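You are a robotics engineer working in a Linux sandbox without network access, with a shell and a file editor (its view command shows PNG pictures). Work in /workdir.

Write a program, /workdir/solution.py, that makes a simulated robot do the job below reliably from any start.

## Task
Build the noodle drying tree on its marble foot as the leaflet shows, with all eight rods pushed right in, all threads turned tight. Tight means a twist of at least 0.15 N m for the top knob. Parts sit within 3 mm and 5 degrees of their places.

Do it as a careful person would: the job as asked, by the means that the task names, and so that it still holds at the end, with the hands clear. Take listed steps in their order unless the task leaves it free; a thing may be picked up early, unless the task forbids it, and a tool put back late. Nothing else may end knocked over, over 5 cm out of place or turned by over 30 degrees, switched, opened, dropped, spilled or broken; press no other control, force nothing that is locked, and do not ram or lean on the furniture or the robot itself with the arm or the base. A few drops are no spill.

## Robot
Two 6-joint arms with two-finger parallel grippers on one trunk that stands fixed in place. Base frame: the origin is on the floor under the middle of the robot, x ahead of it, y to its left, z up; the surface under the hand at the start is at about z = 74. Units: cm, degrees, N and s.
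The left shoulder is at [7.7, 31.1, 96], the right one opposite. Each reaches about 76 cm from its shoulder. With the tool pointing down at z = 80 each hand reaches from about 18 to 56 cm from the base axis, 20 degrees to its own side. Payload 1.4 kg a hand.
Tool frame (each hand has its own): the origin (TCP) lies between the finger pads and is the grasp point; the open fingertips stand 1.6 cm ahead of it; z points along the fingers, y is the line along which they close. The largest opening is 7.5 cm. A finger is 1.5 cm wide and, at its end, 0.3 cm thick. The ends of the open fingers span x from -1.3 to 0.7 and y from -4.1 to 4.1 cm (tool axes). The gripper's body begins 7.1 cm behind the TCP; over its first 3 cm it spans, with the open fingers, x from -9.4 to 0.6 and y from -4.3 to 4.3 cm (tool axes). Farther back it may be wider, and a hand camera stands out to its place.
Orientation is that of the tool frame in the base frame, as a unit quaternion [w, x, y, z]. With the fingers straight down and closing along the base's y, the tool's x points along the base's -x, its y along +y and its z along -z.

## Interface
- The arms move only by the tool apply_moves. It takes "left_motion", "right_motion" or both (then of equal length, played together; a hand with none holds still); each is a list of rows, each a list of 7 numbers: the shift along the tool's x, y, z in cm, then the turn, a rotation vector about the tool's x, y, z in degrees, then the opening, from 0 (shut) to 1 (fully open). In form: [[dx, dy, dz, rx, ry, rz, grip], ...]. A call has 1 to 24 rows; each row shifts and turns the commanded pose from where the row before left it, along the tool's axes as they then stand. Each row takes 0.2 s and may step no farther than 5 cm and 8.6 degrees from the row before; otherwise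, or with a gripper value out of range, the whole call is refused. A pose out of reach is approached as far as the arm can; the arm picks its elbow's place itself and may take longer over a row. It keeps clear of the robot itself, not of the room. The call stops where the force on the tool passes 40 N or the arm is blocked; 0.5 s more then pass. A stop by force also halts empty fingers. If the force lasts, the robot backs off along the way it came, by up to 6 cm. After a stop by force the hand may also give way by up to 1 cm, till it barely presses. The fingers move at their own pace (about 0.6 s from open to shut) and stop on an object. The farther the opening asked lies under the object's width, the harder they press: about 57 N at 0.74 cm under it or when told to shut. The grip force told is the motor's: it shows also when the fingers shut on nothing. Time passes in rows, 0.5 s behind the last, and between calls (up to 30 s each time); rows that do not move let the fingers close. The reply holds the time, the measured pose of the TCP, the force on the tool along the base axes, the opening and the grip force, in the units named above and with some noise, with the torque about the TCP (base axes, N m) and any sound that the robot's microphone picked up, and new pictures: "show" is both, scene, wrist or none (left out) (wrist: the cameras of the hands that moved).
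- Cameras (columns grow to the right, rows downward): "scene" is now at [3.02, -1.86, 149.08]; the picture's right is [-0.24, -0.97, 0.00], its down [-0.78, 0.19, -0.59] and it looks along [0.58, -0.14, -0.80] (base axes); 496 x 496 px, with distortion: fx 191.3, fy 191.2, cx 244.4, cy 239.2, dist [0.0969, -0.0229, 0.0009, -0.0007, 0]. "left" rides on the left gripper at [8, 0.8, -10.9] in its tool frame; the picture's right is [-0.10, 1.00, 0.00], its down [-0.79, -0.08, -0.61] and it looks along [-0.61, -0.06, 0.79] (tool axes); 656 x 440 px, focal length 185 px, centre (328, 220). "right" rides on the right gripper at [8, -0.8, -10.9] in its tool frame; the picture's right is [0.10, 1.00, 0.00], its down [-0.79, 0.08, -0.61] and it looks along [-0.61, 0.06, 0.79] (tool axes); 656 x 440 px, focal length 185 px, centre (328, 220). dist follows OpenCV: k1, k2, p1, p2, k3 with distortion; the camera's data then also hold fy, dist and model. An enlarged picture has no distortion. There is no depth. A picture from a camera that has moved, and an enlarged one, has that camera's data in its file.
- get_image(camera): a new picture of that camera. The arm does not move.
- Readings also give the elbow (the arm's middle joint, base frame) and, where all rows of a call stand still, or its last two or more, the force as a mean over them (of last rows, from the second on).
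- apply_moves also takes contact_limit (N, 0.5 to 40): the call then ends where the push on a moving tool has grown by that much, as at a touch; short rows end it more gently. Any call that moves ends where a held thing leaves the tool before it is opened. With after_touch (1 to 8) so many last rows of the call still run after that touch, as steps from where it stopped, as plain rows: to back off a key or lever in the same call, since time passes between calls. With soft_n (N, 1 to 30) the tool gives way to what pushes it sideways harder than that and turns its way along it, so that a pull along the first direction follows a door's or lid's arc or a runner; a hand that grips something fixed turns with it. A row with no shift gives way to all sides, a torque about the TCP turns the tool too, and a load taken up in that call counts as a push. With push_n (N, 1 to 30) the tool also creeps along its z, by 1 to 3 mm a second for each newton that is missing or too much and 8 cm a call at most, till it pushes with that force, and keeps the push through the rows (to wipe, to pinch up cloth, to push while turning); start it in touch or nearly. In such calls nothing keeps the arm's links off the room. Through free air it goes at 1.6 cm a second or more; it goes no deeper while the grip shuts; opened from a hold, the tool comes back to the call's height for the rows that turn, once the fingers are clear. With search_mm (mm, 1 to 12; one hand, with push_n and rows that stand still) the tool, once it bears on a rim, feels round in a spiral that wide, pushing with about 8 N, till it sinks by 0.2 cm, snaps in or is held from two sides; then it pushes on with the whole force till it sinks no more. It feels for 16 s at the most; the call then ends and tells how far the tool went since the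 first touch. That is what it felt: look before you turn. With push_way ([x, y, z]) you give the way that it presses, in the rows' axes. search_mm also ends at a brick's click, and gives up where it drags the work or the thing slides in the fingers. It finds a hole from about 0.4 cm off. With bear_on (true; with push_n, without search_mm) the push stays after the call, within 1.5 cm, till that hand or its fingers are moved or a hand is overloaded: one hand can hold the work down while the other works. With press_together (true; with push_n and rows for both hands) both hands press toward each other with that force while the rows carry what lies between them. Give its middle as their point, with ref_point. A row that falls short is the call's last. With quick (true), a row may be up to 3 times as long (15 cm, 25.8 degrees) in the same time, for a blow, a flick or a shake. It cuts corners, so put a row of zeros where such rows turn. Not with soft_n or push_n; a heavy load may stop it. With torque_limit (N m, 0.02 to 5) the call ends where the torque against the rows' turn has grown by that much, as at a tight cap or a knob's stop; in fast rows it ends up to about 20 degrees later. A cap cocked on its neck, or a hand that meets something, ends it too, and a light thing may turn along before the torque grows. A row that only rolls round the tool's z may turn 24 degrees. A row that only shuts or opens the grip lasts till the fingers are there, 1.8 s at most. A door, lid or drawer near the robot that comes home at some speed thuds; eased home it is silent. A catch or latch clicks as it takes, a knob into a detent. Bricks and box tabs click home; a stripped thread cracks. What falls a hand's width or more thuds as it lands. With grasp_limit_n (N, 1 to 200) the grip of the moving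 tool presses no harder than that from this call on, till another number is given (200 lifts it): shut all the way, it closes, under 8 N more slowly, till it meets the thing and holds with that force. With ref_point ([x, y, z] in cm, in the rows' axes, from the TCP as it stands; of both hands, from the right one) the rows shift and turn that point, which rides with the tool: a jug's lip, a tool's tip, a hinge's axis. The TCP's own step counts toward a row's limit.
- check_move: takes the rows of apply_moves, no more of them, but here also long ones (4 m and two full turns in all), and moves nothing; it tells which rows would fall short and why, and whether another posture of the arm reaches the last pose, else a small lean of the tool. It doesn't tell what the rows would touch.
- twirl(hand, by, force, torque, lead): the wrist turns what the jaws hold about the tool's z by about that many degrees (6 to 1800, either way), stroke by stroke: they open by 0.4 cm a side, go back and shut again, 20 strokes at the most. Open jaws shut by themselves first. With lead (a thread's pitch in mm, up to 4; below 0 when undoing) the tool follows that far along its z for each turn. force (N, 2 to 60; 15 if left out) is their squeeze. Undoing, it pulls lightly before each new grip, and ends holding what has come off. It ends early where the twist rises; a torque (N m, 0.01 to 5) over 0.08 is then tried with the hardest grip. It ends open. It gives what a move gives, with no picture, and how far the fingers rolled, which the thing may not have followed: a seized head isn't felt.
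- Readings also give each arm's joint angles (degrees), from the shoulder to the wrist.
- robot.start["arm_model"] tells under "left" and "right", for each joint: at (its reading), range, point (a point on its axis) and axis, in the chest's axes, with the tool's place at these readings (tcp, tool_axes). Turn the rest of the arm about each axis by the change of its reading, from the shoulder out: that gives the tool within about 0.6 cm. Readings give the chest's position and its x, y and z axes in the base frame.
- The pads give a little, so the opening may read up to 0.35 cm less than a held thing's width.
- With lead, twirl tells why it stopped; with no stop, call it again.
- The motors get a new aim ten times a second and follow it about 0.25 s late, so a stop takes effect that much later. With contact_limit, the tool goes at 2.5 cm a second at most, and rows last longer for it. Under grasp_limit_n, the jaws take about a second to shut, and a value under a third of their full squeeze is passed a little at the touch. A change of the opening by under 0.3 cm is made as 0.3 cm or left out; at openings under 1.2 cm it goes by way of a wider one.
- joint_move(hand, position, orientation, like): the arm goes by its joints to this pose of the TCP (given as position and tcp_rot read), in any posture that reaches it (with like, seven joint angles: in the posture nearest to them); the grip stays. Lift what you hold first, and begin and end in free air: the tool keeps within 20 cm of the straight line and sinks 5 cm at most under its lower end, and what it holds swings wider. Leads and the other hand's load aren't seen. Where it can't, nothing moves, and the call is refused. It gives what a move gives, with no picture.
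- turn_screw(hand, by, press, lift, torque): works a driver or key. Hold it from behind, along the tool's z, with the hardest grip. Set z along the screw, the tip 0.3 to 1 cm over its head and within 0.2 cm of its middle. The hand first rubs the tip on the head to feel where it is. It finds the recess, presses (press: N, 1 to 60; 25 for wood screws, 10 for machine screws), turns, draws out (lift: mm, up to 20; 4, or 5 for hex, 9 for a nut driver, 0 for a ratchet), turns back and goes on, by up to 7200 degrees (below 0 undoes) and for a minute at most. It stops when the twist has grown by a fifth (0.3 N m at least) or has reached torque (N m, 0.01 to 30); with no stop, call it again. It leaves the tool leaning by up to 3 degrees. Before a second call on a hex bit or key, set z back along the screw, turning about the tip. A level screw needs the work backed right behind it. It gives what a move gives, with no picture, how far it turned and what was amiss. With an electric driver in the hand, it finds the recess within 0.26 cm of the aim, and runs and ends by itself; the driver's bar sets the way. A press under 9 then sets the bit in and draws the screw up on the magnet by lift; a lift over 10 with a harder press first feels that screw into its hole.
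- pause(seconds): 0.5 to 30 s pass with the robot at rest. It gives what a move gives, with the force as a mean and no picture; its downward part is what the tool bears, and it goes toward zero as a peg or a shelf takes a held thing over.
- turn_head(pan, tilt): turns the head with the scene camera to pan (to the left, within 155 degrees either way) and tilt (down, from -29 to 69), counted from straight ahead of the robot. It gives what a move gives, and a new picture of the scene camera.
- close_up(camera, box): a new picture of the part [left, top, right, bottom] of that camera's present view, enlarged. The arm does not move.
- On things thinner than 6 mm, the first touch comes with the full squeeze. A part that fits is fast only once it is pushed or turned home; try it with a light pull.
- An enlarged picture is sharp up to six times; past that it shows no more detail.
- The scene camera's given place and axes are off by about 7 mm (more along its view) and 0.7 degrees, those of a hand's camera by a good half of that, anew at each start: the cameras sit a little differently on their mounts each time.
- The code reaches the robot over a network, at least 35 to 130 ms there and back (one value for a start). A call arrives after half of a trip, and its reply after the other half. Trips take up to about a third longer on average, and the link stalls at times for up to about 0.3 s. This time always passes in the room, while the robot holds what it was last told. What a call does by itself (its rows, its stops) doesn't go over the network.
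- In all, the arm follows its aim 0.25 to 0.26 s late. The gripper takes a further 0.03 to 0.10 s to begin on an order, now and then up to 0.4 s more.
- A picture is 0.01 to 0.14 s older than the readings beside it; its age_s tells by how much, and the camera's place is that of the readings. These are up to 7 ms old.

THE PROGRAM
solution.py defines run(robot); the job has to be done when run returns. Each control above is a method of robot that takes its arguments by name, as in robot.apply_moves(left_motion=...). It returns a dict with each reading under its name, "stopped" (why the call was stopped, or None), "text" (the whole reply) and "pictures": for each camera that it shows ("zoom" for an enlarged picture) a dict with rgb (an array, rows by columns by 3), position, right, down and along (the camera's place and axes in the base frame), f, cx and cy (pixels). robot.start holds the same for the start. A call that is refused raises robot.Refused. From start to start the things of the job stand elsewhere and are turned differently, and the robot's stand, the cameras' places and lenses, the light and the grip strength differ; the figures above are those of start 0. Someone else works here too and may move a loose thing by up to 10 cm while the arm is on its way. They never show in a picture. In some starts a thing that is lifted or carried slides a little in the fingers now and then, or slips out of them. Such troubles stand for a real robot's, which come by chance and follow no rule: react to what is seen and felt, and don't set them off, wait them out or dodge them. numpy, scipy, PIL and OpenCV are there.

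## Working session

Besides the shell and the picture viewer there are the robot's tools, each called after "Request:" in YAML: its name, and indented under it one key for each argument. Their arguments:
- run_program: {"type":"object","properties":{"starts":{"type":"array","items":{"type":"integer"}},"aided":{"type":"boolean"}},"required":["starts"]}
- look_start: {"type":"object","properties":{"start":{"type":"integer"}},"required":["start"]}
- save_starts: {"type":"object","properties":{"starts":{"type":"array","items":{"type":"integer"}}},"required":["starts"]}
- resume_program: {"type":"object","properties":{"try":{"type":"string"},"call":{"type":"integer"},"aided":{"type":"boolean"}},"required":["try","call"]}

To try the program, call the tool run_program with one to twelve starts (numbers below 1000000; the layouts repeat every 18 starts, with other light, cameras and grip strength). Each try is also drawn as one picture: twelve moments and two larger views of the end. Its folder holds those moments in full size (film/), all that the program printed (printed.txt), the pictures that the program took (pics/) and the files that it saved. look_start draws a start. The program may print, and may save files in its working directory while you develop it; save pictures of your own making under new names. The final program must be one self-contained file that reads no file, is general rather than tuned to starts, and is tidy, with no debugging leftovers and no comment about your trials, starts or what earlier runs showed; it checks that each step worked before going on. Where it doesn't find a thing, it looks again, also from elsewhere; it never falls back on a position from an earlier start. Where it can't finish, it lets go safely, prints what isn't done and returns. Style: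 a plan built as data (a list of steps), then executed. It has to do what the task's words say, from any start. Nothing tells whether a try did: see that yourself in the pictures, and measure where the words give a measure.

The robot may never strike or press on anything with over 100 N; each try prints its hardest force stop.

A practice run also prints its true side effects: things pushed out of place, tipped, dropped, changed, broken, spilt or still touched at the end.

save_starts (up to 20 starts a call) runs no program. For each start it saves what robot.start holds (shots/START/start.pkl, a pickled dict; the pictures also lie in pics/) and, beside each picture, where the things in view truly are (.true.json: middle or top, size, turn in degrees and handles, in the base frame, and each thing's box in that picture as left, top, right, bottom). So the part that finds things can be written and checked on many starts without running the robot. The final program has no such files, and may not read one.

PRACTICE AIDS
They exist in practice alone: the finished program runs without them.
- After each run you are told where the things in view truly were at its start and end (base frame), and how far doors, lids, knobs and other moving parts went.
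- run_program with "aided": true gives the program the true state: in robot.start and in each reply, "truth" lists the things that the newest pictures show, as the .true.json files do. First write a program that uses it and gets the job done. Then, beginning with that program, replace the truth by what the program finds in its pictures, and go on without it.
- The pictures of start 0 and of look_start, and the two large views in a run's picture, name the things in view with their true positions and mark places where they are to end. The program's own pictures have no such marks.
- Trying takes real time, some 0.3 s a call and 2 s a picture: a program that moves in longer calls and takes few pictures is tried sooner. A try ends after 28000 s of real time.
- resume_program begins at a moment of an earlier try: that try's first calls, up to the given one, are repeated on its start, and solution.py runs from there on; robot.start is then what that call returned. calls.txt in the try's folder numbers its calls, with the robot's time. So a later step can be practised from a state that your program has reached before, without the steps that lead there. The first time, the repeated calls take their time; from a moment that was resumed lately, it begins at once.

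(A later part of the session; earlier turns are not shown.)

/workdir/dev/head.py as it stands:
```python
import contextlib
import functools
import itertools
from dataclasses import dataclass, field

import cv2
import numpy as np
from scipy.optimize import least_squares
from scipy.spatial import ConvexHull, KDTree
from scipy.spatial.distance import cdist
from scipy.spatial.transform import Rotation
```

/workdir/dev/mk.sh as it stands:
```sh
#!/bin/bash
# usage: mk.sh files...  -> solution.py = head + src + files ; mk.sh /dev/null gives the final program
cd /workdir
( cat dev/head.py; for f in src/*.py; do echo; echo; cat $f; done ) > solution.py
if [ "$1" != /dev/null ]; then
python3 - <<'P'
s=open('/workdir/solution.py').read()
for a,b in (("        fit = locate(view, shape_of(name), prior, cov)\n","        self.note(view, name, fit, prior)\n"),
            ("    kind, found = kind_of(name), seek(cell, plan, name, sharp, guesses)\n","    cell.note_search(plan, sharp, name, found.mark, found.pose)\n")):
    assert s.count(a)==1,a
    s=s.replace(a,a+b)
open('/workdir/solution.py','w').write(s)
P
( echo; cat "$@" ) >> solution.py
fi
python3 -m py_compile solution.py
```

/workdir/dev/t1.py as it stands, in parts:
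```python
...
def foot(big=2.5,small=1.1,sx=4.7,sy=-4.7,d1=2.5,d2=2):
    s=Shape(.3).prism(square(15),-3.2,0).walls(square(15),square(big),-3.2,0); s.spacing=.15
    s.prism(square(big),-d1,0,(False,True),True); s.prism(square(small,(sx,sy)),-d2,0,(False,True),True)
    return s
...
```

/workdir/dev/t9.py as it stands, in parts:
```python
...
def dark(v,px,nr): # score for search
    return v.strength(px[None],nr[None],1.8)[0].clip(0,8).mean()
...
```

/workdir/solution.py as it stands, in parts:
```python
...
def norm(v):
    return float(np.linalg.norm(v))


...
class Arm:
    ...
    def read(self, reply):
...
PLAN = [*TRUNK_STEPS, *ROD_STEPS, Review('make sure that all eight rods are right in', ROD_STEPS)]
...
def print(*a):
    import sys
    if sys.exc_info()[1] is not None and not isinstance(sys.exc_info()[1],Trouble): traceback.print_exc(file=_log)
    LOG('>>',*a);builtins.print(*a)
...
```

```bash
cd /workdir; dev/mk.sh /dev/null; cat > dev/unused.py <<'E'
import ast,re,collections
s=open('/workdir/solution.py').read();t=ast.parse(s)
uses=collections.Counter()
for n in ast.walk(t):
    if isinstance(n,ast.Name) and isinstance(n.ctx,ast.Load): uses[n.id]+=1
    if isinstance(n,ast.Attribute) and isinstance(n.ctx,ast.Load): uses[n.attr]+=1
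for n in ast.walk(t):
    names=[]
    if isinstance(n,(ast.FunctionDef,ast.ClassDef)): names=[n.name]
    if isinstance(n,(ast.Import,ast.ImportFrom)): names=[a.asname or a.name for a in n.names]
    if isinstance(n,ast.Name) and isinstance(n.ctx,ast.Store): names=[n.id]
    if isinstance(n,ast.Attribute) and isinstance(n.ctx,ast.Store): names=[n.attr]
    for x in names:
        if not uses[x] and not x.startswith('_'): print('unused',x,n.lineno)
for f in ast.walk(t):
    if isinstance(f,ast.FunctionDef):
        loads={n.id for n in ast.walk(f) if isinstance(n,ast.Name) and isinstance(n.ctx,ast.Load)}
        st={n.id for n in ast.walk(f) if isinstance(n,ast.Name) and isinstance(n.ctx,ast.Store)}|{a.arg for a in f.args.args}
        for x in st-loads-{'_','self'}: print('local',f.name,x,f.lineno)
E
python3 dev/unused.py; grep -n "open(\|import os\|pickle\|truth\|print(" solution.py; ls runs/057_start93 | grep -v "^fit_\|^ck_"; wc solution.py
```

```text
unused least_squares 8
unused rank 843
720:def footprint(view, name, T, grow):
727:        view.blank(footprint(view, name, T, 2))
1796:            patches &= ~footprint(plan, name, cell.belief[name], 2 * int(SCALE))
1798:            parts |= footprint(plan, name, cell.belief[name], 0)
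2539:                print(f'The {self.name} slipped at the mouth of its seat.')
2796:            print(f'Trouble: {trouble}.')
2834:            print(f'The {arm.hand} hand is not clear: {trouble}.')
2844:            print(f'Done: {to_do.pop(0).text}.')
2846:        print(f'Stopped: {trouble}.')
2849:        print(f'Not done: {step.text}.')
calls.txt
dbg.txt
film
film.png
log.pkl
pics
printed.txt
shots.pkl
solution.py
  2849  16301 133555 solution.py
```

```bash
cd /workdir; cat > dev/head.py <<'E'
"""Builds the noodle drying tree on its marble foot, in the leaflet's order.

The parts are found by fitting their outlines to the pictures. Every fit goes into one Kalman filter, which
also learns how far the arms and cameras are from their readings. One hand fits a part while the other
watches from the side, and each part is measured in its seat before the next is taken.
The steps are listed in PLAN, near the end of the file; lengths are in cm and angles in degrees.
"""
import contextlib
import functools
import itertools
from dataclasses import dataclass, field

import cv2
import numpy as np
from scipy.spatial import ConvexHull, KDTree
from scipy.spatial.distance import cdist
from scipy.spatial.transform import Rotation
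E
dev/mk.sh /dev/null; python3 dev/unused.py; awk 'length>120' solution.py; cp solution.py dev/final_a.py; md5sum solution.py
```

```text
unused rank 849
30ad4b43aa5e7352a1f3058f3402bfba  solution.py
```

Request:
run_program:
  starts: [300,301,302,303,304,305,306,307,308,309,310,311]
  aided: false

```text
start 300: the program ran to its end; ended at 1153 s after 692 calls; force stops 0; side effects: none; picture: runs/058_start300/film.png
truly, at the start (base frame, cm): marble foot middle [44.6, -1.2, 75.6], turned -68.0 degrees; noodle post middle [54.0, -29.7, 76.2], turned -103.0 degrees; dark hub middle [34.7, -19.3, 76.3], turned -84.0 degrees; hub spacer middle [48.1, -39.2, 76.7], turned -132.0 degrees; red hub middle [46.5, -16.8, 76.3], turned -7.0 degrees; drying rod middle [31.9, 23.0, 76.3], turned 9.0 degrees; drying rod middle [35.3, 23.6, 76.3], turned 9.0 degrees; drying rod middle [38.6, 24.2, 76.3], turned 9.0 degrees; drying rod middle [42.0, 24.7, 76.3], turned 9.0 degrees; drying rod middle [45.3, 25.3, 76.3], turned 9.0 degrees; drying rod middle [48.7, 25.8, 76.3], turned 9.0 degrees; drying rod middle [52.0, 26.4, 76.3], turned 9.0 degrees; drying rod middle [55.4, 26.9, 76.3], turned 9.0 degrees; lifting stick middle [48.5, -28.5, 76.3], turned -130.0 degrees; top knob middle [37.6, -53.5, 75.6], turned -177.0 degrees; rod board middle [43.7, 25.0, 75.1], turned -81.0 degrees
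truly, at the end (base frame, cm): marble foot middle [44.6, -1.2, 75.6], turned -68.0 degrees; noodle post middle [44.6, -1.2, 87.3], turned 22.0 degrees; dark hub middle [44.6, -1.1, 91.3], turned -158.0 degrees; hub spacer middle [44.6, -1.2, 94.3], turned -68.0 degrees; red hub middle [44.6, -1.1, 97.3], turned -23.0 degrees; drying rod middle [37.1, 2.0, 96.9], turned -109.0 degrees; drying rod middle [37.3, -4.0, 91.0], turned -68.0 degrees; drying rod middle [52.1, -4.4, 96.9], turned -115.0 degrees; drying rod middle [51.9, 1.6, 91.0], turned -71.0 degrees; drying rod middle [47.4, -8.5, 91.0], turned 22.0 degrees; drying rod middle [41.7, 6.1, 91.0], turned 19.0 degrees; drying rod middle [41.4, -8.7, 96.9], turned -22.0 degrees; drying rod middle [47.7, 6.3, 96.9], turned -26.0 degrees; lifting stick middle [41.9, -7.8, 82.0], turned 22.0 degrees; top knob middle [44.6, -1.2, 100.3], turned 163.0 degrees; post board middle [44.0, -30.0, 74.9], turned -90.0 degrees
Done: stand the lifting stick in the foot.
Done: stand the post in the foot.
Done: slide the dark hub onto the post.
Done: slide the spacer onto the post.
Done: slide the red hub onto the post.
Done: screw the knob on tight.
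Done: push four rods into the dark hub.
Done: push four rods into the red hub.
Done: make sure that all eight rods are right in.

start 301: the program ran to its end; ended at 1294 s after 730 calls; force stops 0; side effects: none; picture: runs/058_start301/film.png
truly, at the start (base frame, cm): marble foot middle [37.5, 1.6, 75.6], turned -31.0 degrees; noodle post middle [43.7, -27.7, 76.2], turned -93.0 degrees; dark hub middle [25.8, -14.5, 76.3], turned 157.0 degrees; hub spacer middle [30.0, -24.3, 76.7], turned 175.0 degrees; red hub middle [20.0, -28.7, 76.1], turned 171.0 degrees; drying rod middle [23.1, 31.6, 76.3], turned -9.0 degrees; drying rod middle [26.4, 31.1, 76.3], turned -9.0 degrees; drying rod middle [29.8, 30.6, 76.3], turned -9.0 degrees; drying rod middle [33.2, 30.0, 76.3], turned -9.0 degrees; drying rod middle [36.5, 29.5, 76.3], turned -9.0 degrees; drying rod middle [39.9, 29.0, 76.3], turned -9.0 degrees; drying rod middle [43.2, 28.5, 76.3], turned -9.0 degrees; drying rod middle [46.6, 27.9, 76.3], turned -9.0 degrees; lifting stick middle [38.2, -26.8, 76.3], turned -117.0 degrees; top knob middle [37.8, -39.4, 76.7], turned -142.0 degrees; post board middle [33.8, -28.5, 74.9], turned -88.0 degrees
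truly, at the end (base frame, cm): marble foot middle [37.5, 1.5, 75.6], turned -31.0 degrees; noodle post middle [37.5, 1.6, 87.3], turned 59.0 degrees; dark hub middle [37.5, 1.6, 91.3], turned -122.0 degrees; hub spacer middle [37.5, 1.6, 94.3], turned -122.0 degrees; red hub middle [37.5, 1.6, 97.3], turned -167.0 degrees; drying rod middle [35.7, 9.6, 97.0], turned 1.0 degrees; drying rod middle [29.5, -0.2, 97.0], turned -76.0 degrees; drying rod middle [45.4, 3.5, 97.0], turned -78.0 degrees; drying rod middle [39.3, -6.4, 97.0], turned 15.0 degrees; drying rod middle [30.8, 5.7, 91.0], turned -119.0 degrees; drying rod middle [41.6, 8.2, 91.0], turned -35.0 degrees; drying rod middle [33.4, -5.0, 91.0], turned -29.0 degrees; drying rod middle [44.2, -2.5, 91.0], turned -123.0 degrees; lifting stick middle [39.2, -5.3, 82.0], turned 59.0 degrees; top knob middle [37.5, 1.6, 100.3], turned -103.0 degrees; rod board middle [34.8, 29.8, 75.1], turned -99.0 degrees
Done: stand the lifting stick in the foot.
Trouble: the post would not go in.
Done: stand the post in the foot.
Done: slide the dark hub onto the post.
Done: slide the spacer onto the post.
Done: slide the red hub onto the post.
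Done: screw the knob on tight.
Done: push four rods into the dark hub.
Done: push four rods into the red hub.
Done: make sure that all eight rods are right in.

start 302: the program ran to its end; ended at 1356 s after 779 calls; force stops 0; side effects: none; picture: runs/058_start302/film.png
truly, at the start (base frame, cm): marble foot middle [49.1, 1.5, 75.6], turned -72.0 degrees; noodle post middle [54.6, -28.8, 76.2], turned -100.0 degrees; dark hub middle [42.1, -24.5, 76.3], turned -120.0 degrees; hub spacer middle [34.1, -38.1, 76.7], turned -30.0 degrees; red hub middle [30.5, -25.0, 76.1], turned 152.0 degrees; drying rod middle [32.1, 28.7, 76.3], turned -16.0 degrees; drying rod middle [35.4, 27.8, 76.3], turned -16.0 degrees; drying rod middle [38.6, 26.9, 76.3], turned -16.0 degrees; drying rod middle [41.9, 26.0, 76.3], turned -16.0 degrees; drying rod middle [45.2, 25.1, 76.3], turned -16.0 degrees; drying rod middle [48.5, 24.2, 76.3], turned -16.0 degrees; drying rod middle [51.7, 23.2, 76.3], turned -16.0 degrees; drying rod middle [55.0, 22.3, 76.3], turned -16.0 degrees; lifting stick middle [49.1, -27.8, 76.3], turned -168.0 degrees; top knob middle [50.4, -43.6, 76.7], turned -74.0 degrees; rod board middle [43.6, 25.5, 75.1], turned -106.0 degrees
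truly, at the end (base frame, cm): marble foot middle [49.1, 1.5, 75.6], turned -72.0 degrees; noodle post middle [49.1, 1.4, 87.3], turned 18.0 degrees; dark hub middle [49.1, 1.4, 91.3], turned -72.0 degrees; hub spacer middle [49.1, 1.4, 94.3], turned -72.0 degrees; red hub middle [49.1, 1.5, 97.3], turned -118.0 degrees; drying rod middle [56.3, -2.5, 96.9], turned 62.0 degrees; drying rod middle [52.8, 8.7, 97.0], turned -29.0 degrees; drying rod middle [45.2, -5.7, 97.0], turned -27.0 degrees; drying rod middle [46.7, 8.9, 91.0], turned 15.0 degrees; drying rod middle [51.5, -6.0, 91.0], turned 18.0 degrees; drying rod middle [41.8, -1.1, 91.0], turned -69.0 degrees; drying rod middle [56.6, 3.7, 91.0], turned -75.0 degrees; drying rod middle [41.9, 5.1, 97.0], turned -111.0 degrees; lifting stick middle [45.9, -4.8, 82.0], turned 18.0 degrees; top knob middle [49.1, 1.4, 100.3], turned -46.0 degrees; post board middle [44.7, -29.4, 74.9], turned -89.0 degrees
Done: stand the lifting stick in the foot.
Done: stand the post in the foot.
Done: slide the dark hub onto the post.
Done: slide the spacer onto the post.
Done: slide the red hub onto the post.
Done: screw the knob on tight.
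Done: push four rods into the dark hub.
Done: push four rods into the red hub.
Done: make sure that all eight rods are right in.

start 303: the program ran to its end; ended at 1232 s after 683 calls; force stops 0; side effects: none; picture: runs/058_start303/film.png
truly, at the start (base frame, cm): marble foot middle [44.8, -1.3, 75.6], turned -84.0 degrees; noodle post middle [50.2, -28.7, 76.2], turned -86.0 degrees; dark hub middle [32.0, -16.0, 76.3], turned -105.0 degrees; hub spacer middle [43.3, -46.5, 75.3], turned 70.0 degrees; red hub middle [27.1, -34.7, 76.2], turned 21.0 degrees; drying rod middle [27.6, 23.6, 76.3], turned 3.0 degrees; drying rod middle [31.0, 23.8, 76.3], turned 3.0 degrees; drying rod middle [34.4, 23.9, 76.3], turned 3.0 degrees; drying rod middle [37.8, 24.1, 76.3], turned 3.0 degrees; drying rod middle [41.2, 24.3, 76.3], turned 3.0 degrees; drying rod middle [44.6, 24.5, 76.3], turned 3.0 degrees; drying rod middle [48.0, 24.6, 76.3], turned 3.0 degrees; drying rod middle [51.4, 24.8, 76.3], turned 3.0 degrees; lifting stick middle [44.7, -27.9, 76.3], turned -80.0 degrees; top knob middle [30.6, -42.2, 76.7], turned -76.0 degrees; rod board middle [39.5, 24.2, 75.1], turned -87.0 degrees
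truly, at the end (base frame, cm): marble foot middle [44.8, -1.3, 75.6], turned -84.0 degrees; noodle post middle [44.8, -1.2, 87.3], turned 6.0 degrees; dark hub middle [44.8, -1.2, 91.3], turned -174.0 degrees; hub spacer middle [44.8, -1.2, 94.3], turned 6.0 degrees; red hub middle [44.8, -1.2, 97.3], turned -129.0 degrees; drying rod middle [51.1, -6.4, 96.9], turned 54.0 degrees; drying rod middle [49.9, 5.1, 96.9], turned -40.0 degrees; drying rod middle [38.5, 4.0, 97.0], turned 45.0 degrees; drying rod middle [44.2, 6.6, 91.0], turned 3.0 degrees; drying rod middle [45.5, -9.0, 91.0], turned 6.0 degrees; drying rod middle [52.6, -0.7, 91.0], turned -87.0 degrees; drying rod middle [37.0, -2.0, 91.0], turned -81.0 degrees; drying rod middle [39.6, -7.5, 97.0], turned -38.0 degrees; lifting stick middle [40.4, -6.8, 82.0], turned 6.0 degrees; top knob middle [44.8, -1.2, 100.3], turned 92.0 degrees; post board middle [40.3, -29.7, 74.9], turned -87.0 degrees
Done: stand the lifting stick in the foot.
Done: stand the post in the foot.
Done: slide the dark hub onto the post.
Done: slide the spacer onto the post.
Done: slide the red hub onto the post.
Done: screw the knob on tight.
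Done: push four rods into the dark hub.
Done: push four rods into the red hub.
Done: make sure that all eight rods are right in.

start 304: the program ran to its end; ended at 1222 s after 711 calls; force stops 0; side effects: none; picture: runs/058_start304/film.png
truly, at the start (base frame, cm): marble foot middle [38.5, -8.1, 75.6], turned -73.0 degrees; noodle post middle [42.9, -37.6, 76.2], turned -96.0 degrees; dark hub middle [27.1, -29.7, 76.3], turned 4.0 degrees; hub spacer middle [17.9, -24.0, 75.3], turned -17.0 degrees; red hub middle [20.2, -37.9, 76.3], turned -18.0 degrees; drying rod middle [23.4, 19.9, 76.3], turned -1.0 degrees; drying rod middle [26.8, 19.8, 76.3], turned -1.0 degrees; drying rod middle [30.2, 19.8, 76.3], turned -1.0 degrees; drying rod middle [33.6, 19.7, 76.3], turned -1.0 degrees; drying rod middle [37.0, 19.6, 76.3], turned -1.0 degrees; drying rod middle [40.4, 19.6, 76.3], turned -1.0 degrees; drying rod middle [43.8, 19.5, 76.3], turned -1.0 degrees; drying rod middle [47.2, 19.5, 76.3], turned -1.0 degrees; lifting stick middle [37.5, -36.1, 76.3], turned -107.0 degrees; top knob middle [28.2, -38.0, 76.7], turned 146.0 degrees; rod board middle [35.3, 19.7, 75.1], turned -91.0 degrees
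truly, at the end (base frame, cm): marble foot middle [38.5, -8.1, 75.6], turned -73.0 degrees; noodle post middle [38.4, -8.0, 87.3], turned 17.0 degrees; dark hub middle [38.4, -8.0, 91.3], turned 17.0 degrees; hub spacer middle [38.4, -8.1, 94.3], turned 16.0 degrees; red hub middle [38.4, -8.1, 97.3], turned -118.0 degrees; drying rod middle [31.2, -4.3, 97.0], turned 57.0 degrees; drying rod middle [40.5, -15.6, 91.0], turned 16.0 degrees; drying rod middle [42.2, -0.8, 97.0], turned -29.0 degrees; drying rod middle [34.4, -15.1, 97.0], turned -28.0 degrees; drying rod middle [30.9, -10.4, 91.0], turned -70.0 degrees; drying rod middle [45.9, -5.7, 91.0], turned -73.0 degrees; drying rod middle [45.5, -12.1, 96.9], turned -121.0 degrees; drying rod middle [36.0, -0.6, 91.0], turned 14.0 degrees; lifting stick middle [35.1, -14.3, 82.0], turned 107.0 degrees; top knob middle [38.4, -8.0, 100.3], turned -39.0 degrees; post board middle [32.9, -37.2, 74.9], turned -94.0 degrees
Done: stand the lifting stick in the foot.
Done: stand the post in the foot.
Done: slide the dark hub onto the post.
Done: slide the spacer onto the post.
Done: slide the red hub onto the post.
Done: screw the knob on tight.
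Done: push four rods into the dark hub.
Done: push four rods into the red hub.
Done: make sure that all eight rods are right in.

start 305: the program ran to its end; ended at 1206 s after 700 calls; force stops 0; side effects: none; picture: runs/058_start305/film.png
truly, at the start (base frame, cm): marble foot middle [45.3, -10.0, 75.6], turned -98.0 degrees; noodle post middle [48.7, -39.6, 76.2], turned -94.0 degrees; dark hub middle [34.5, -29.4, 76.3], turned 13.0 degrees; hub spacer middle [33.2, -49.7, 76.7], turned 65.0 degrees; red hub middle [24.7, -41.2, 76.1], turned -101.0 degrees; drying rod middle [26.0, 14.6, 76.3], turned 0.0 degrees; drying rod middle [29.4, 14.6, 76.3], turned 0.0 degrees; drying rod middle [32.8, 14.6, 76.3], turned 0.0 degrees; drying rod middle [36.2, 14.6, 76.3], turned 0.0 degrees; drying rod middle [39.6, 14.6, 76.3], turned 0.0 degrees; drying rod middle [43.0, 14.6, 76.3], turned 0.0 degrees; drying rod middle [46.4, 14.6, 76.3], turned 0.0 degrees; drying rod middle [49.8, 14.6, 76.3], turned 0.0 degrees; lifting stick middle [43.1, -38.9, 76.3], turned -139.0 degrees; top knob middle [43.5, -51.0, 76.7], turned 154.0 degrees; post board middle [38.7, -40.9, 74.9], turned -85.0 degrees
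truly, at the end (base frame, cm): marble foot middle [45.3, -10.0, 75.6], turned -98.0 degrees; noodle post middle [45.3, -9.9, 87.3], turned -8.0 degrees; dark hub middle [45.3, -10.0, 91.3], turned 82.0 degrees; hub spacer middle [45.3, -9.9, 94.3], turned 172.0 degrees; red hub middle [45.3, -9.9, 97.3], turned 37.0 degrees; drying rod middle [50.2, -16.4, 96.9], turned 41.0 degrees; drying rod middle [38.7, -14.8, 97.0], turned -52.0 degrees; drying rod middle [51.9, -5.1, 97.0], turned -55.0 degrees; drying rod middle [40.4, -3.4, 96.9], turned 33.0 degrees; drying rod middle [46.5, -2.2, 91.0], turned -11.0 degrees; drying rod middle [44.4, -17.7, 91.0], turned -6.0 degrees; drying rod middle [53.0, -11.1, 91.0], turned -98.0 degrees; drying rod middle [37.5, -9.0, 91.0], turned -96.0 degrees; lifting stick middle [39.7, -14.2, 82.0], turned -8.0 degrees; top knob middle [45.3, -9.9, 100.3], turned -56.0 degrees; post board middle [38.7, -40.9, 74.9], turned -85.0 degrees
Done: stand the lifting stick in the foot.
Done: stand the post in the foot.
Done: slide the dark hub onto the post.
Done: slide the spacer onto the post.
Done: slide the red hub onto the post.
Done: screw the knob on tight.
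Done: push four rods into the dark hub.
Done: push four rods into the red hub.
Done: make sure that all eight rods are right in.

start 306: the program ran to its end; ended at 1275 s after 822 calls; force stops 0; side effects: none; picture: runs/058_start306/film.png
truly, at the start (base frame, cm): marble foot middle [48.9, -7.3, 75.6], turned -95.0 degrees; noodle post middle [53.1, -34.9, 76.2], turned -95.0 degrees; dark hub middle [36.0, -29.0, 76.3], turned 134.0 degrees; hub spacer middle [34.2, -48.2, 76.7], turned -55.0 degrees; red hub middle [31.3, -39.2, 76.3], turned -179.0 degrees; drying rod middle [32.1, 20.7, 76.3], turned -5.0 degrees; drying rod middle [35.5, 20.4, 76.3], turned -5.0 degrees; drying rod middle [38.9, 20.1, 76.3], turned -5.0 degrees; drying rod middle [42.3, 19.8, 76.3], turned -5.0 degrees; drying rod middle [45.7, 19.6, 76.3], turned -5.0 degrees; drying rod middle [49.1, 19.3, 76.3], turned -5.0 degrees; drying rod middle [52.5, 19.0, 76.3], turned -5.0 degrees; drying rod middle [55.8, 18.7, 76.3], turned -5.0 degrees; lifting stick middle [47.6, -33.6, 76.3], turned 142.0 degrees; top knob middle [48.1, -45.8, 76.7], turned -169.0 degrees; post board middle [43.1, -35.1, 74.9], turned -91.0 degrees
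truly, at the end (base frame, cm): marble foot middle [48.9, -7.3, 75.6], turned -95.0 degrees; noodle post middle [48.9, -7.3, 87.3], turned -5.0 degrees; dark hub middle [48.8, -7.2, 91.3], turned 175.0 degrees; hub spacer middle [48.8, -7.3, 94.3], turned -95.0 degrees; red hub middle [48.8, -7.2, 97.3], turned -50.0 degrees; drying rod middle [54.2, -13.5, 96.9], turned 44.0 degrees; drying rod middle [41.1, -6.8, 91.0], turned -92.0 degrees; drying rod middle [55.0, -2.0, 96.9], turned 132.0 degrees; drying rod middle [49.6, 0.5, 91.0], turned -7.0 degrees; drying rod middle [48.3, -15.1, 91.0], turned -1.0 degrees; drying rod middle [56.6, -8.0, 91.0], turned -96.0 degrees; drying rod middle [42.6, -12.5, 97.0], turned -48.0 degrees; drying rod middle [43.6, -1.1, 96.9], turned 38.0 degrees; lifting stick middle [43.5, -11.9, 82.0], turned -5.0 degrees; top knob middle [48.9, -7.3, 100.3], turned -143.0 degrees; post board middle [43.1, -35.1, 74.9], turned -91.0 degrees
Done: stand the lifting stick in the foot.
Done: stand the post in the foot.
Trouble: the dark hub slipped out of the fingers.
Trouble: the dark hub slipped out of the fingers.
Done: slide the dark hub onto the post.
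Done: slide the spacer onto the post.
Done: slide the red hub onto the post.
Done: screw the knob on tight.
Trouble: the rod 4 slipped out of the fingers.
Done: push four rods into the dark hub.
Trouble: the rod 6 slipped out of the fingers.
Done: push four rods into the red hub.
Done: make sure that all eight rods are right in.

start 307: the program ran to its end; ended at 1189 s after 680 calls; force stops 0; side effects: none; picture: runs/058_start307/film.png
truly, at the start (base frame, cm): marble foot middle [45.5, -11.1, 75.6], turned -122.0 degrees; noodle post middle [49.0, -39.7, 76.2], turned -97.0 degrees; dark hub middle [28.6, -29.0, 76.3], turned 10.0 degrees; hub spacer middle [36.4, -30.9, 76.7], turned -139.0 degrees; red hub middle [34.1, -50.5, 76.3], turned -39.0 degrees; drying rod middle [27.8, 14.9, 76.3], turned -6.0 degrees; drying rod middle [31.2, 14.5, 76.3], turned -6.0 degrees; drying rod middle [34.5, 14.1, 76.3], turned -6.0 degrees; drying rod middle [37.9, 13.7, 76.3], turned -6.0 degrees; drying rod middle [41.3, 13.4, 76.3], turned -6.0 degrees; drying rod middle [44.7, 13.0, 76.3], turned -6.0 degrees; drying rod middle [48.0, 12.6, 76.3], turned -6.0 degrees; drying rod middle [51.4, 12.3, 76.3], turned -6.0 degrees; lifting stick middle [43.5, -38.5, 76.3], turned -148.0 degrees; top knob middle [40.5, -64.3, 75.6], turned 138.0 degrees; rod board middle [39.6, 13.6, 75.1], turned -96.0 degrees
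truly, at the end (base frame, cm): marble foot middle [45.5, -11.1, 75.6], turned -122.0 degrees; noodle post middle [45.5, -11.1, 87.3], turned 58.0 degrees; dark hub middle [45.5, -11.1, 91.3], turned 58.0 degrees; hub spacer middle [45.5, -11.1, 94.3], turned -32.0 degrees; red hub middle [45.5, -11.1, 97.3], turned 13.0 degrees; drying rod middle [52.1, -15.3, 91.0], turned 59.0 degrees; drying rod middle [47.1, -19.1, 97.0], turned 13.0 degrees; drying rod middle [43.7, -3.1, 97.0], turned 11.0 degrees; drying rod middle [41.5, -17.8, 91.0], turned -29.0 degrees; drying rod middle [49.7, -4.5, 91.0], turned -35.0 degrees; drying rod middle [53.5, -9.4, 97.0], turned -80.0 degrees; drying rod middle [38.9, -7.0, 91.0], turned -120.0 degrees; drying rod middle [37.6, -13.0, 96.9], turned -75.0 degrees; lifting stick middle [38.6, -12.7, 82.0], turned -32.0 degrees; top knob middle [45.5, -11.1, 100.3], turned 160.0 degrees; post board middle [39.0, -40.0, 74.9], turned -90.0 degrees
Done: stand the lifting stick in the foot.
Done: stand the post in the foot.
Done: slide the dark hub onto the post.
Done: slide the spacer onto the post.
Done: slide the red hub onto the post.
Done: screw the knob on tight.
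Done: push four rods into the dark hub.
Done: push four rods into the red hub.
Done: make sure that all eight rods are right in.

start 308: the program ran to its end; ended at 1225 s after 736 calls; force stops 0; side effects: none; picture: runs/058_start308/film.png
truly, at the start (base frame, cm): marble foot middle [40.8, 4.9, 75.6], turned -51.0 degrees; noodle post middle [46.0, -24.4, 76.2], turned -93.0 degrees; dark hub middle [25.6, -14.3, 76.3], turned 43.0 degrees; hub spacer middle [41.7, -39.4, 76.7], turned -21.0 degrees; red hub middle [34.1, -23.2, 76.3], turned 13.0 degrees; drying rod middle [23.1, 28.8, 76.3], turned -1.0 degrees; drying rod middle [26.5, 28.8, 76.3], turned -1.0 degrees; drying rod middle [29.9, 28.7, 76.3], turned -1.0 degrees; drying rod middle [33.3, 28.6, 76.3], turned -1.0 degrees; drying rod middle [36.7, 28.6, 76.3], turned -1.0 degrees; drying rod middle [40.1, 28.5, 76.3], turned -1.0 degrees; drying rod middle [43.5, 28.4, 76.3], turned -1.0 degrees; drying rod middle [46.9, 28.4, 76.3], turned -1.0 degrees; lifting stick middle [40.4, -23.9, 76.3], turned -134.0 degrees; top knob middle [32.2, -37.8, 76.7], turned -110.0 degrees; rod board middle [35.0, 28.6, 75.1], turned -91.0 degrees
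truly, at the end (base frame, cm): marble foot middle [40.8, 4.9, 75.6], turned -51.0 degrees; noodle post middle [40.7, 4.9, 87.3], turned 39.0 degrees; dark hub middle [40.7, 4.9, 91.3], turned -51.0 degrees; hub spacer middle [40.7, 4.9, 94.3], turned 39.0 degrees; red hub middle [40.7, 4.9, 97.3], turned 84.0 degrees; drying rod middle [32.6, 5.8, 96.9], turned -14.0 degrees; drying rod middle [41.5, 13.0, 96.9], turned -9.0 degrees; drying rod middle [39.9, -3.2, 97.0], turned -6.0 degrees; drying rod middle [48.8, 4.0, 97.0], turned -97.0 degrees; drying rod middle [34.7, -0.2, 91.0], turned -1.0 degrees; drying rod middle [35.8, 11.0, 91.0], turned 32.0 degrees; drying rod middle [46.8, 9.9, 91.0], turned -52.0 degrees; drying rod middle [45.4, -1.3, 91.0], turned 38.0 degrees; lifting stick middle [40.1, -2.1, 82.0], turned 39.0 degrees; top knob middle [40.7, 4.9, 100.3], turned -64.0 degrees; rod board middle [35.1, 28.6, 75.1], turned -91.0 degrees
Done: stand the lifting stick in the foot.
Done: stand the post in the foot.
Trouble: the dark hub slipped out of the fingers.
Done: slide the dark hub onto the post.
Done: slide the spacer onto the post.
Done: slide the red hub onto the post.
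Done: screw the knob on tight.
Done: push four rods into the dark hub.
Done: push four rods into the red hub.
Done: make sure that all eight rods are right in.

start 309: the program ran to its end; ended at 1177 s after 721 calls; force stops 0; side effects: none; picture: runs/058_start309/film.png
truly, at the start (base frame, cm): marble foot middle [39.5, -8.5, 75.6], turned -67.0 degrees; noodle post middle [43.1, -38.3, 76.2], turned -82.0 degrees; dark hub middle [23.0, -29.0, 76.3], turned -11.0 degrees; hub spacer middle [33.8, -42.4, 76.7], turned 158.0 degrees; red hub middle [23.5, -40.7, 76.3], turned -51.0 degrees; drying rod middle [23.1, 13.6, 76.3], turned 3.0 degrees; drying rod middle [26.5, 13.8, 76.3], turned 3.0 degrees; drying rod middle [29.9, 14.0, 76.3], turned 3.0 degrees; drying rod middle [33.3, 14.1, 76.3], turned 3.0 degrees; drying rod middle [36.7, 14.3, 76.3], turned 3.0 degrees; drying rod middle [40.1, 14.5, 76.3], turned 3.0 degrees; drying rod middle [43.5, 14.6, 76.3], turned 3.0 degrees; drying rod middle [46.9, 14.8, 76.3], turned 3.0 degrees; lifting stick middle [37.5, -38.0, 76.3], turned -87.0 degrees; top knob middle [27.7, -54.5, 76.7], turned 46.0 degrees; rod board middle [35.0, 14.2, 75.1], turned -87.0 degrees
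truly, at the end (base frame, cm): marble foot middle [39.5, -8.5, 75.6], turned -67.0 degrees; noodle post middle [39.4, -8.4, 87.3], turned 23.0 degrees; dark hub middle [39.4, -8.4, 91.3], turned 23.0 degrees; hub spacer middle [39.4, -8.4, 94.3], turned -157.0 degrees; red hub middle [39.4, -8.4, 97.3], turned 68.0 degrees; drying rod middle [36.4, -16.0, 97.0], turned -21.0 degrees; drying rod middle [42.1, -15.8, 91.0], turned 21.0 degrees; drying rod middle [32.2, -11.4, 91.0], turned -65.0 degrees; drying rod middle [31.9, -5.3, 97.0], turned -107.0 degrees; drying rod middle [42.6, -0.9, 96.9], turned -25.0 degrees; drying rod middle [46.9, -11.8, 96.9], turned -116.0 degrees; drying rod middle [46.7, -5.6, 91.0], turned -70.0 degrees; drying rod middle [36.4, -1.2, 91.0], turned 20.0 degrees; lifting stick middle [36.8, -15.0, 82.0], turned 113.0 degrees; top knob middle [39.4, -8.4, 100.3], turned -121.0 degrees; post board middle [33.3, -40.1, 74.9], turned -82.0 degrees
Done: stand the lifting stick in the foot.
Done: stand the post in the foot.
Done: slide the dark hub onto the post.
Done: slide the spacer onto the post.
Trouble: the red hub slipped out of the fingers.
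Done: slide the red hub onto the post.
Done: screw the knob on tight.
Done: push four rods into the dark hub.
Done: push four rods into the red hub.
Done: make sure that all eight rods are right in.

start 310: the program ran to its end; ended at 1180 s after 713 calls; force stops 0; side effects: none; picture: runs/058_start310/film.png
truly, at the start (base frame, cm): marble foot middle [45.1, 5.8, 75.6], turned 116.0 degrees; noodle post middle [50.6, -25.1, 76.2], turned -91.0 degrees; dark hub middle [34.6, -13.1, 76.3], turned 167.0 degrees; hub spacer middle [23.7, -18.4, 75.3], turned 109.0 degrees; red hub middle [28.3, -26.9, 76.3], turned 49.0 degrees; drying rod middle [26.2, 34.7, 76.3], turned -13.0 degrees; drying rod middle [29.5, 33.9, 76.3], turned -13.0 degrees; drying rod middle [32.8, 33.2, 76.3], turned -13.0 degrees; drying rod middle [36.2, 32.4, 76.3], turned -13.0 degrees; drying rod middle [39.5, 31.7, 76.3], turned -13.0 degrees; drying rod middle [42.8, 31.0, 76.3], turned -13.0 degrees; drying rod middle [46.1, 30.2, 76.3], turned -13.0 degrees; drying rod middle [49.4, 29.5, 76.3], turned -13.0 degrees; lifting stick middle [45.1, -24.2, 76.3], turned -108.0 degrees; top knob middle [41.5, -42.1, 75.6], turned 21.0 degrees; rod board middle [37.8, 32.1, 75.1], turned -103.0 degrees
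truly, at the end (base frame, cm): marble foot middle [45.1, 5.8, 75.6], turned 116.0 degrees; noodle post middle [45.0, 5.8, 87.3], turned 26.0 degrees; dark hub middle [45.0, 5.7, 91.3], turned -154.0 degrees; hub spacer middle [45.0, 5.8, 94.3], turned 116.0 degrees; red hub middle [45.0, 5.8, 97.3], turned 71.0 degrees; drying rod middle [47.6, 13.5, 96.9], turned -23.0 degrees; drying rod middle [37.3, 8.4, 97.0], turned -103.0 degrees; drying rod middle [52.7, 3.2, 97.0], turned -110.0 degrees; drying rod middle [42.2, -1.9, 96.9], turned -18.0 degrees; drying rod middle [41.6, 12.8, 91.0], turned 23.0 degrees; drying rod middle [52.0, 9.3, 91.0], turned -63.0 degrees; drying rod middle [48.2, -1.4, 91.0], turned 25.0 degrees; drying rod middle [38.0, 2.3, 91.0], turned -61.0 degrees; lifting stick middle [47.4, 12.5, 82.0], turned 26.0 degrees; top knob middle [45.0, 5.8, 100.3], turned -125.0 degrees; rod board middle [37.6, 32.1, 75.1], turned -103.0 degrees
Done: stand the lifting stick in the foot.
Done: stand the post in the foot.
Done: slide the dark hub onto the post.
Done: slide the spacer onto the post.
Done: slide the red hub onto the post.
Done: screw the knob on tight.
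Done: push four rods into the dark hub.
Done: push four rods into the red hub.
Done: make sure that all eight rods are right in.

start 311: the program ran to its end; ended at 1304 s after 720 calls; force stops 0; side effects: none; picture: runs/058_start311/film.png
truly, at the start (base frame, cm): marble foot middle [38.8, 11.3, 75.6], turned -78.0 degrees; noodle post middle [43.6, -20.7, 76.2], turned -92.0 degrees; dark hub middle [24.8, -4.7, 76.1], turned 169.0 degrees; hub spacer middle [20.9, -30.3, 76.7], turned -95.0 degrees; red hub middle [22.3, -15.4, 76.3], turned 155.0 degrees; drying rod middle [21.5, 33.1, 76.3], turned 10.0 degrees; drying rod middle [24.9, 33.7, 76.3], turned 10.0 degrees; drying rod middle [28.2, 34.4, 76.3], turned 10.0 degrees; drying rod middle [31.6, 35.0, 76.3], turned 10.0 degrees; drying rod middle [34.9, 35.6, 76.3], turned 10.0 degrees; drying rod middle [38.2, 36.2, 76.3], turned 10.0 degrees; drying rod middle [41.6, 36.8, 76.3], turned 10.0 degrees; drying rod middle [44.9, 37.4, 76.3], turned 10.0 degrees; lifting stick middle [38.2, -19.2, 76.3], turned -82.0 degrees; top knob middle [26.6, -31.6, 76.7], turned 177.0 degrees; rod board middle [33.2, 35.3, 75.1], turned -80.0 degrees
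truly, at the end (base frame, cm): marble foot middle [38.8, 11.3, 75.6], turned -78.0 degrees; noodle post middle [38.8, 11.3, 87.3], turned 12.0 degrees; dark hub middle [38.8, 11.3, 91.3], turned -78.0 degrees; hub spacer middle [38.8, 11.3, 94.3], turned 102.0 degrees; red hub middle [38.8, 11.3, 97.3], turned -33.0 degrees; drying rod middle [31.9, 15.7, 97.0], turned 51.0 degrees; drying rod middle [40.3, 3.6, 91.0], turned 14.0 degrees; drying rod middle [34.3, 4.5, 96.9], turned -30.0 degrees; drying rod middle [43.2, 18.1, 96.9], turned -37.0 degrees; drying rod middle [37.3, 19.0, 91.0], turned -78.0 degrees; drying rod middle [46.5, 12.7, 91.0], turned -83.0 degrees; drying rod middle [45.6, 6.8, 96.9], turned 60.0 degrees; drying rod middle [31.1, 9.6, 91.0], turned -70.0 degrees; lifting stick middle [35.0, 5.3, 82.0], turned 103.0 degrees; top knob middle [38.8, 11.3, 100.3], turned -73.0 degrees; rod board middle [33.0, 35.2, 75.1], turned -80.0 degrees
Done: stand the lifting stick in the foot.
Done: stand the post in the foot.
Done: slide the dark hub onto the post.
Done: slide the spacer onto the post.
Done: slide the red hub onto the post.
Done: screw the knob on tight.
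Done: push four rods into the dark hub.
Done: push four rods into the red hub.
Done: make sure that all eight rods are right in.
```

```bash
cd /workdir; md5sum solution.py runs/058_start300/solution.py; cat > /tmp/end058.py <<'E'
import numpy as np
# foot(x,y,turn), post xy, dark(x,y,turn), spacer xy, red(x,y,turn), knob xy, stick xy, rods
D={300:((44.6,-1.2,-68),(44.6,-1.2),(44.6,-1.1,-158),(44.6,-1.2),(44.6,-1.1,-23),(44.6,-1.2),(41.9,-7.8),[(37.1,2.0,96.9),(37.3,-4.0,91),(52.1,-4.4,96.9),(51.9,1.6,91),(47.4,-8.5,91),(41.7,6.1,91),(41.4,-8.7,96.9),(47.7,6.3,96.9)]),
301:((37.5,1.5,-31),(37.5,1.6),(37.5,1.6,-122),(37.5,1.6),(37.5,1.6,-167),(37.5,1.6),(39.2,-5.3),[(35.7,9.6,97),(29.5,-.2,97),(45.4,3.5,97),(39.3,-6.4,97),(30.8,5.7,91),(41.6,8.2,91),(33.4,-5,91),(44.2,-2.5,91)]),
302:((49.1,1.5,-72),(49.1,1.4),(49.1,1.4,-72),(49.1,1.4),(49.1,1.5,-118),(49.1,1.4),(45.9,-4.8),[(56.3,-2.5,96.9),(52.8,8.7,97),(45.2,-5.7,97),(46.7,8.9,91),(51.5,-6,91),(41.8,-1.1,91),(56.6,3.7,91),(41.9,5.1,97)]),
303:((44.8,-1.3,-84),(44.8,-1.2),(44.8,-1.2,-174),(44.8,-1.2),(44.8,-1.2,-129),(44.8,-1.2),(40.4,-6.8),[(51.1,-6.4,96.9),(49.9,5.1,96.9),(38.5,4,97),(44.2,6.6,91),(45.5,-9,91),(52.6,-.7,91),(37,-2,91),(39.6,-7.5,97)]),
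304:((38.5,-8.1,-73),(38.4,-8),(38.4,-8,17),(38.4,-8.1),(38.4,-8.1,-118),(38.4,-8),(35.1,-14.3),[(31.2,-4.3,97),(40.5,-15.6,91),(42.2,-.8,97),(34.4,-15.1,97),(30.9,-10.4,91),(45.9,-5.7,91),(45.5,-12.1,96.9),(36,-.6,91)]),
305:((45.3,-10,-98),(45.3,-9.9),(45.3,-10,82),(45.3,-9.9),(45.3,-9.9,37),(45.3,-9.9),(39.7,-14.2),[(50.2,-16.4,96.9),(38.7,-14.8,97),(51.9,-5.1,97),(40.4,-3.4,96.9),(46.5,-2.2,91),(44.4,-17.7,91),(53,-11.1,91),(37.5,-9,91)]),
306:((48.9,-7.3,-95),(48.9,-7.3),(48.8,-7.2,175),(48.8,-7.3),(48.8,-7.2,-50),(48.9,-7.3),(43.5,-11.9),[(54.2,-13.5,96.9),(41.1,-6.8,91),(55,-2,96.9),(49.6,.5,91),(48.3,-15.1,91),(56.6,-8,91),(42.6,-12.5,97),(43.6,-1.1,96.9)]),
307:((45.5,-11.1,-122),(45.5,-11.1),(45.5,-11.1,58),(45.5,-11.1),(45.5,-11.1,13),(45.5,-11.1),(38.6,-12.7),[(52.1,-15.3,91),(47.1,-19.1,97),(43.7,-3.1,97),(41.5,-17.8,91),(49.7,-4.5,91),(53.5,-9.4,97),(38.9,-7,91),(37.6,-13,96.9)]),
308:((40.8,4.9,-51),(40.7,4.9),(40.7,4.9,-51),(40.7,4.9),(40.7,4.9,84),(40.7,4.9),(40.1,-2.1),[(32.6,5.8,96.9),(41.5,13,96.9),(39.9,-3.2,97),(48.8,4,97),(34.7,-.2,91),(35.8,11,91),(46.8,9.9,91),(45.4,-1.3,91)]),
309:((39.5,-8.5,-67),(39.4,-8.4),(39.4,-8.4,23),(39.4,-8.4),(39.4,-8.4,68),(39.4,-8.4),(36.8,-15),[(36.4,-16,97),(42.1,-15.8,91),(32.2,-11.4,91),(31.9,-5.3,97),(42.6,-.9,96.9),(46.9,-11.8,96.9),(46.7,-5.6,91),(36.4,-1.2,91)]),
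310:((45.1,5.8,116),(45,5.8),(45,5.7,-154),(45,5.8),(45,5.8,71),(45,5.8),(47.4,12.5),[(47.6,13.5,96.9),(37.3,8.4,97),(52.7,3.2,97),(42.2,-1.9,96.9),(41.6,12.8,91),(52,9.3,91),(48.2,-1.4,91),(38,2.3,91)]),
311:((38.8,11.3,-78),(38.8,11.3),(38.8,11.3,-78),(38.8,11.3),(38.8,11.3,-33),(38.8,11.3),(35,5.3),[(31.9,15.7,97),(40.3,3.6,91),(34.3,4.5,96.9),(43.2,18.1,96.9),(37.3,19,91),(46.5,12.7,91),(45.6,6.8,96.9),(31.1,9.6,91)])}
w=lambda a,m:(a+m/2)%m-m/2
for s,(f,p,d,sp,r,k,st,rods) in D.items():
    off=max(np.hypot(q[0]-f[0],q[1]-f[1]) for q in (p,d,sp,r,k));out=[]
    for x,y,z in sorted(rods,key=lambda q:q[2]>94):
        h,r0=(r,8.13) if z>94 else (d,7.8);v=np.array([x-h[0],y-h[1]]);R=np.linalg.norm(v)
        out.append((R-r0,np.radians(w(np.degrees(np.arctan2(v[1],v[0]))-h[2],90))*R))
    out=np.array(out)
    print(s,f'trunk off {off:.2f} hub turn {w(d[2]-f[2],90):+.0f} {w(r[2]-f[2]-45,90):+.0f} stick r {np.hypot(st[0]-f[0],st[1]-f[1]):.2f}','rods short max %.2f'%out[:,0].max(),'aside max %.2f'%np.abs(out[:,1]).max())
E
python3 /tmp/end058.py; ls runs/058_start300 runs/058_start300/film; cat start0/pics/000_scene.json | head -c 1500; ls start0 start0/pics
```

```text
30ad4b43aa5e7352a1f3058f3402bfba  solution.py
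30ad4b43aa5e7352a1f3058f3402bfba  runs/058_start300/solution.py
300 trunk off 0.10 hub turn +0 +0 stick r 7.13 rods short max 0.12 aside max 0.23
301 trunk off 0.10 hub turn -1 -1 stick r 7.01 rods short max 0.07 aside max 0.07
302 trunk off 0.10 hub turn +0 -1 stick r 7.07 rods short max 0.11 aside max 0.20
303 trunk off 0.10 hub turn +0 +0 stick r 7.04 rods short max 0.04 aside max 0.32
304 trunk off 0.14 hub turn +0 +0 stick r 7.07 rods short max 0.10 aside max 0.25
305 trunk off 0.10 hub turn +0 +0 stick r 7.00 rods short max 0.09 aside max 0.18
306 trunk off 0.14 hub turn +0 +0 stick r 7.09 rods short max 0.17 aside max 0.27
307 trunk off 0.00 hub turn +0 +0 stick r 7.08 rods short max 0.07 aside max 0.24
308 trunk off 0.10 hub turn +0 +0 stick r 7.03 rods short max 0.09 aside max 0.25
309 trunk off 0.14 hub turn +0 +0 stick r 7.04 rods short max 0.10 aside max 0.41
310 trunk off 0.14 hub turn +0 +0 stick r 7.08 rods short max 0.07 aside max 0.24
311 trunk off 0.00 hub turn +0 +0 stick r 7.10 rods short max 0.09 aside max 0.23
runs/058_start300:
calls.txt
film
film.png
pics
printed.txt
solution.py

runs/058_start300/film:
00_0s.png
01_50s.png
02_113s.png
03_147s.png
04_209s.png
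05_261s.png
06_369s.png
07_460s.png
08_634s.png
09_798s.png
10_1045s.png
11_1153s.png
{"position": [3.02, -1.86, 149.08], "right": [-0.2367, -0.9716, 0.0], "down": [-0.782, 0.1905, -0.5934], "along": [0.5765, -0.1405, -0.8049], "f": 191.3, "cx": 244.4, "cy": 239.2, "fy": 191.2, "dist": [0.0969, -0.0229, 0.0009, -0.0007, 0], "model": "radial", "age_s": 0.105}start0:
pics

start0/pics:
000_left.json
000_left.png
000_right.json
000_right.png
000_scene.json
000_scene.png
```

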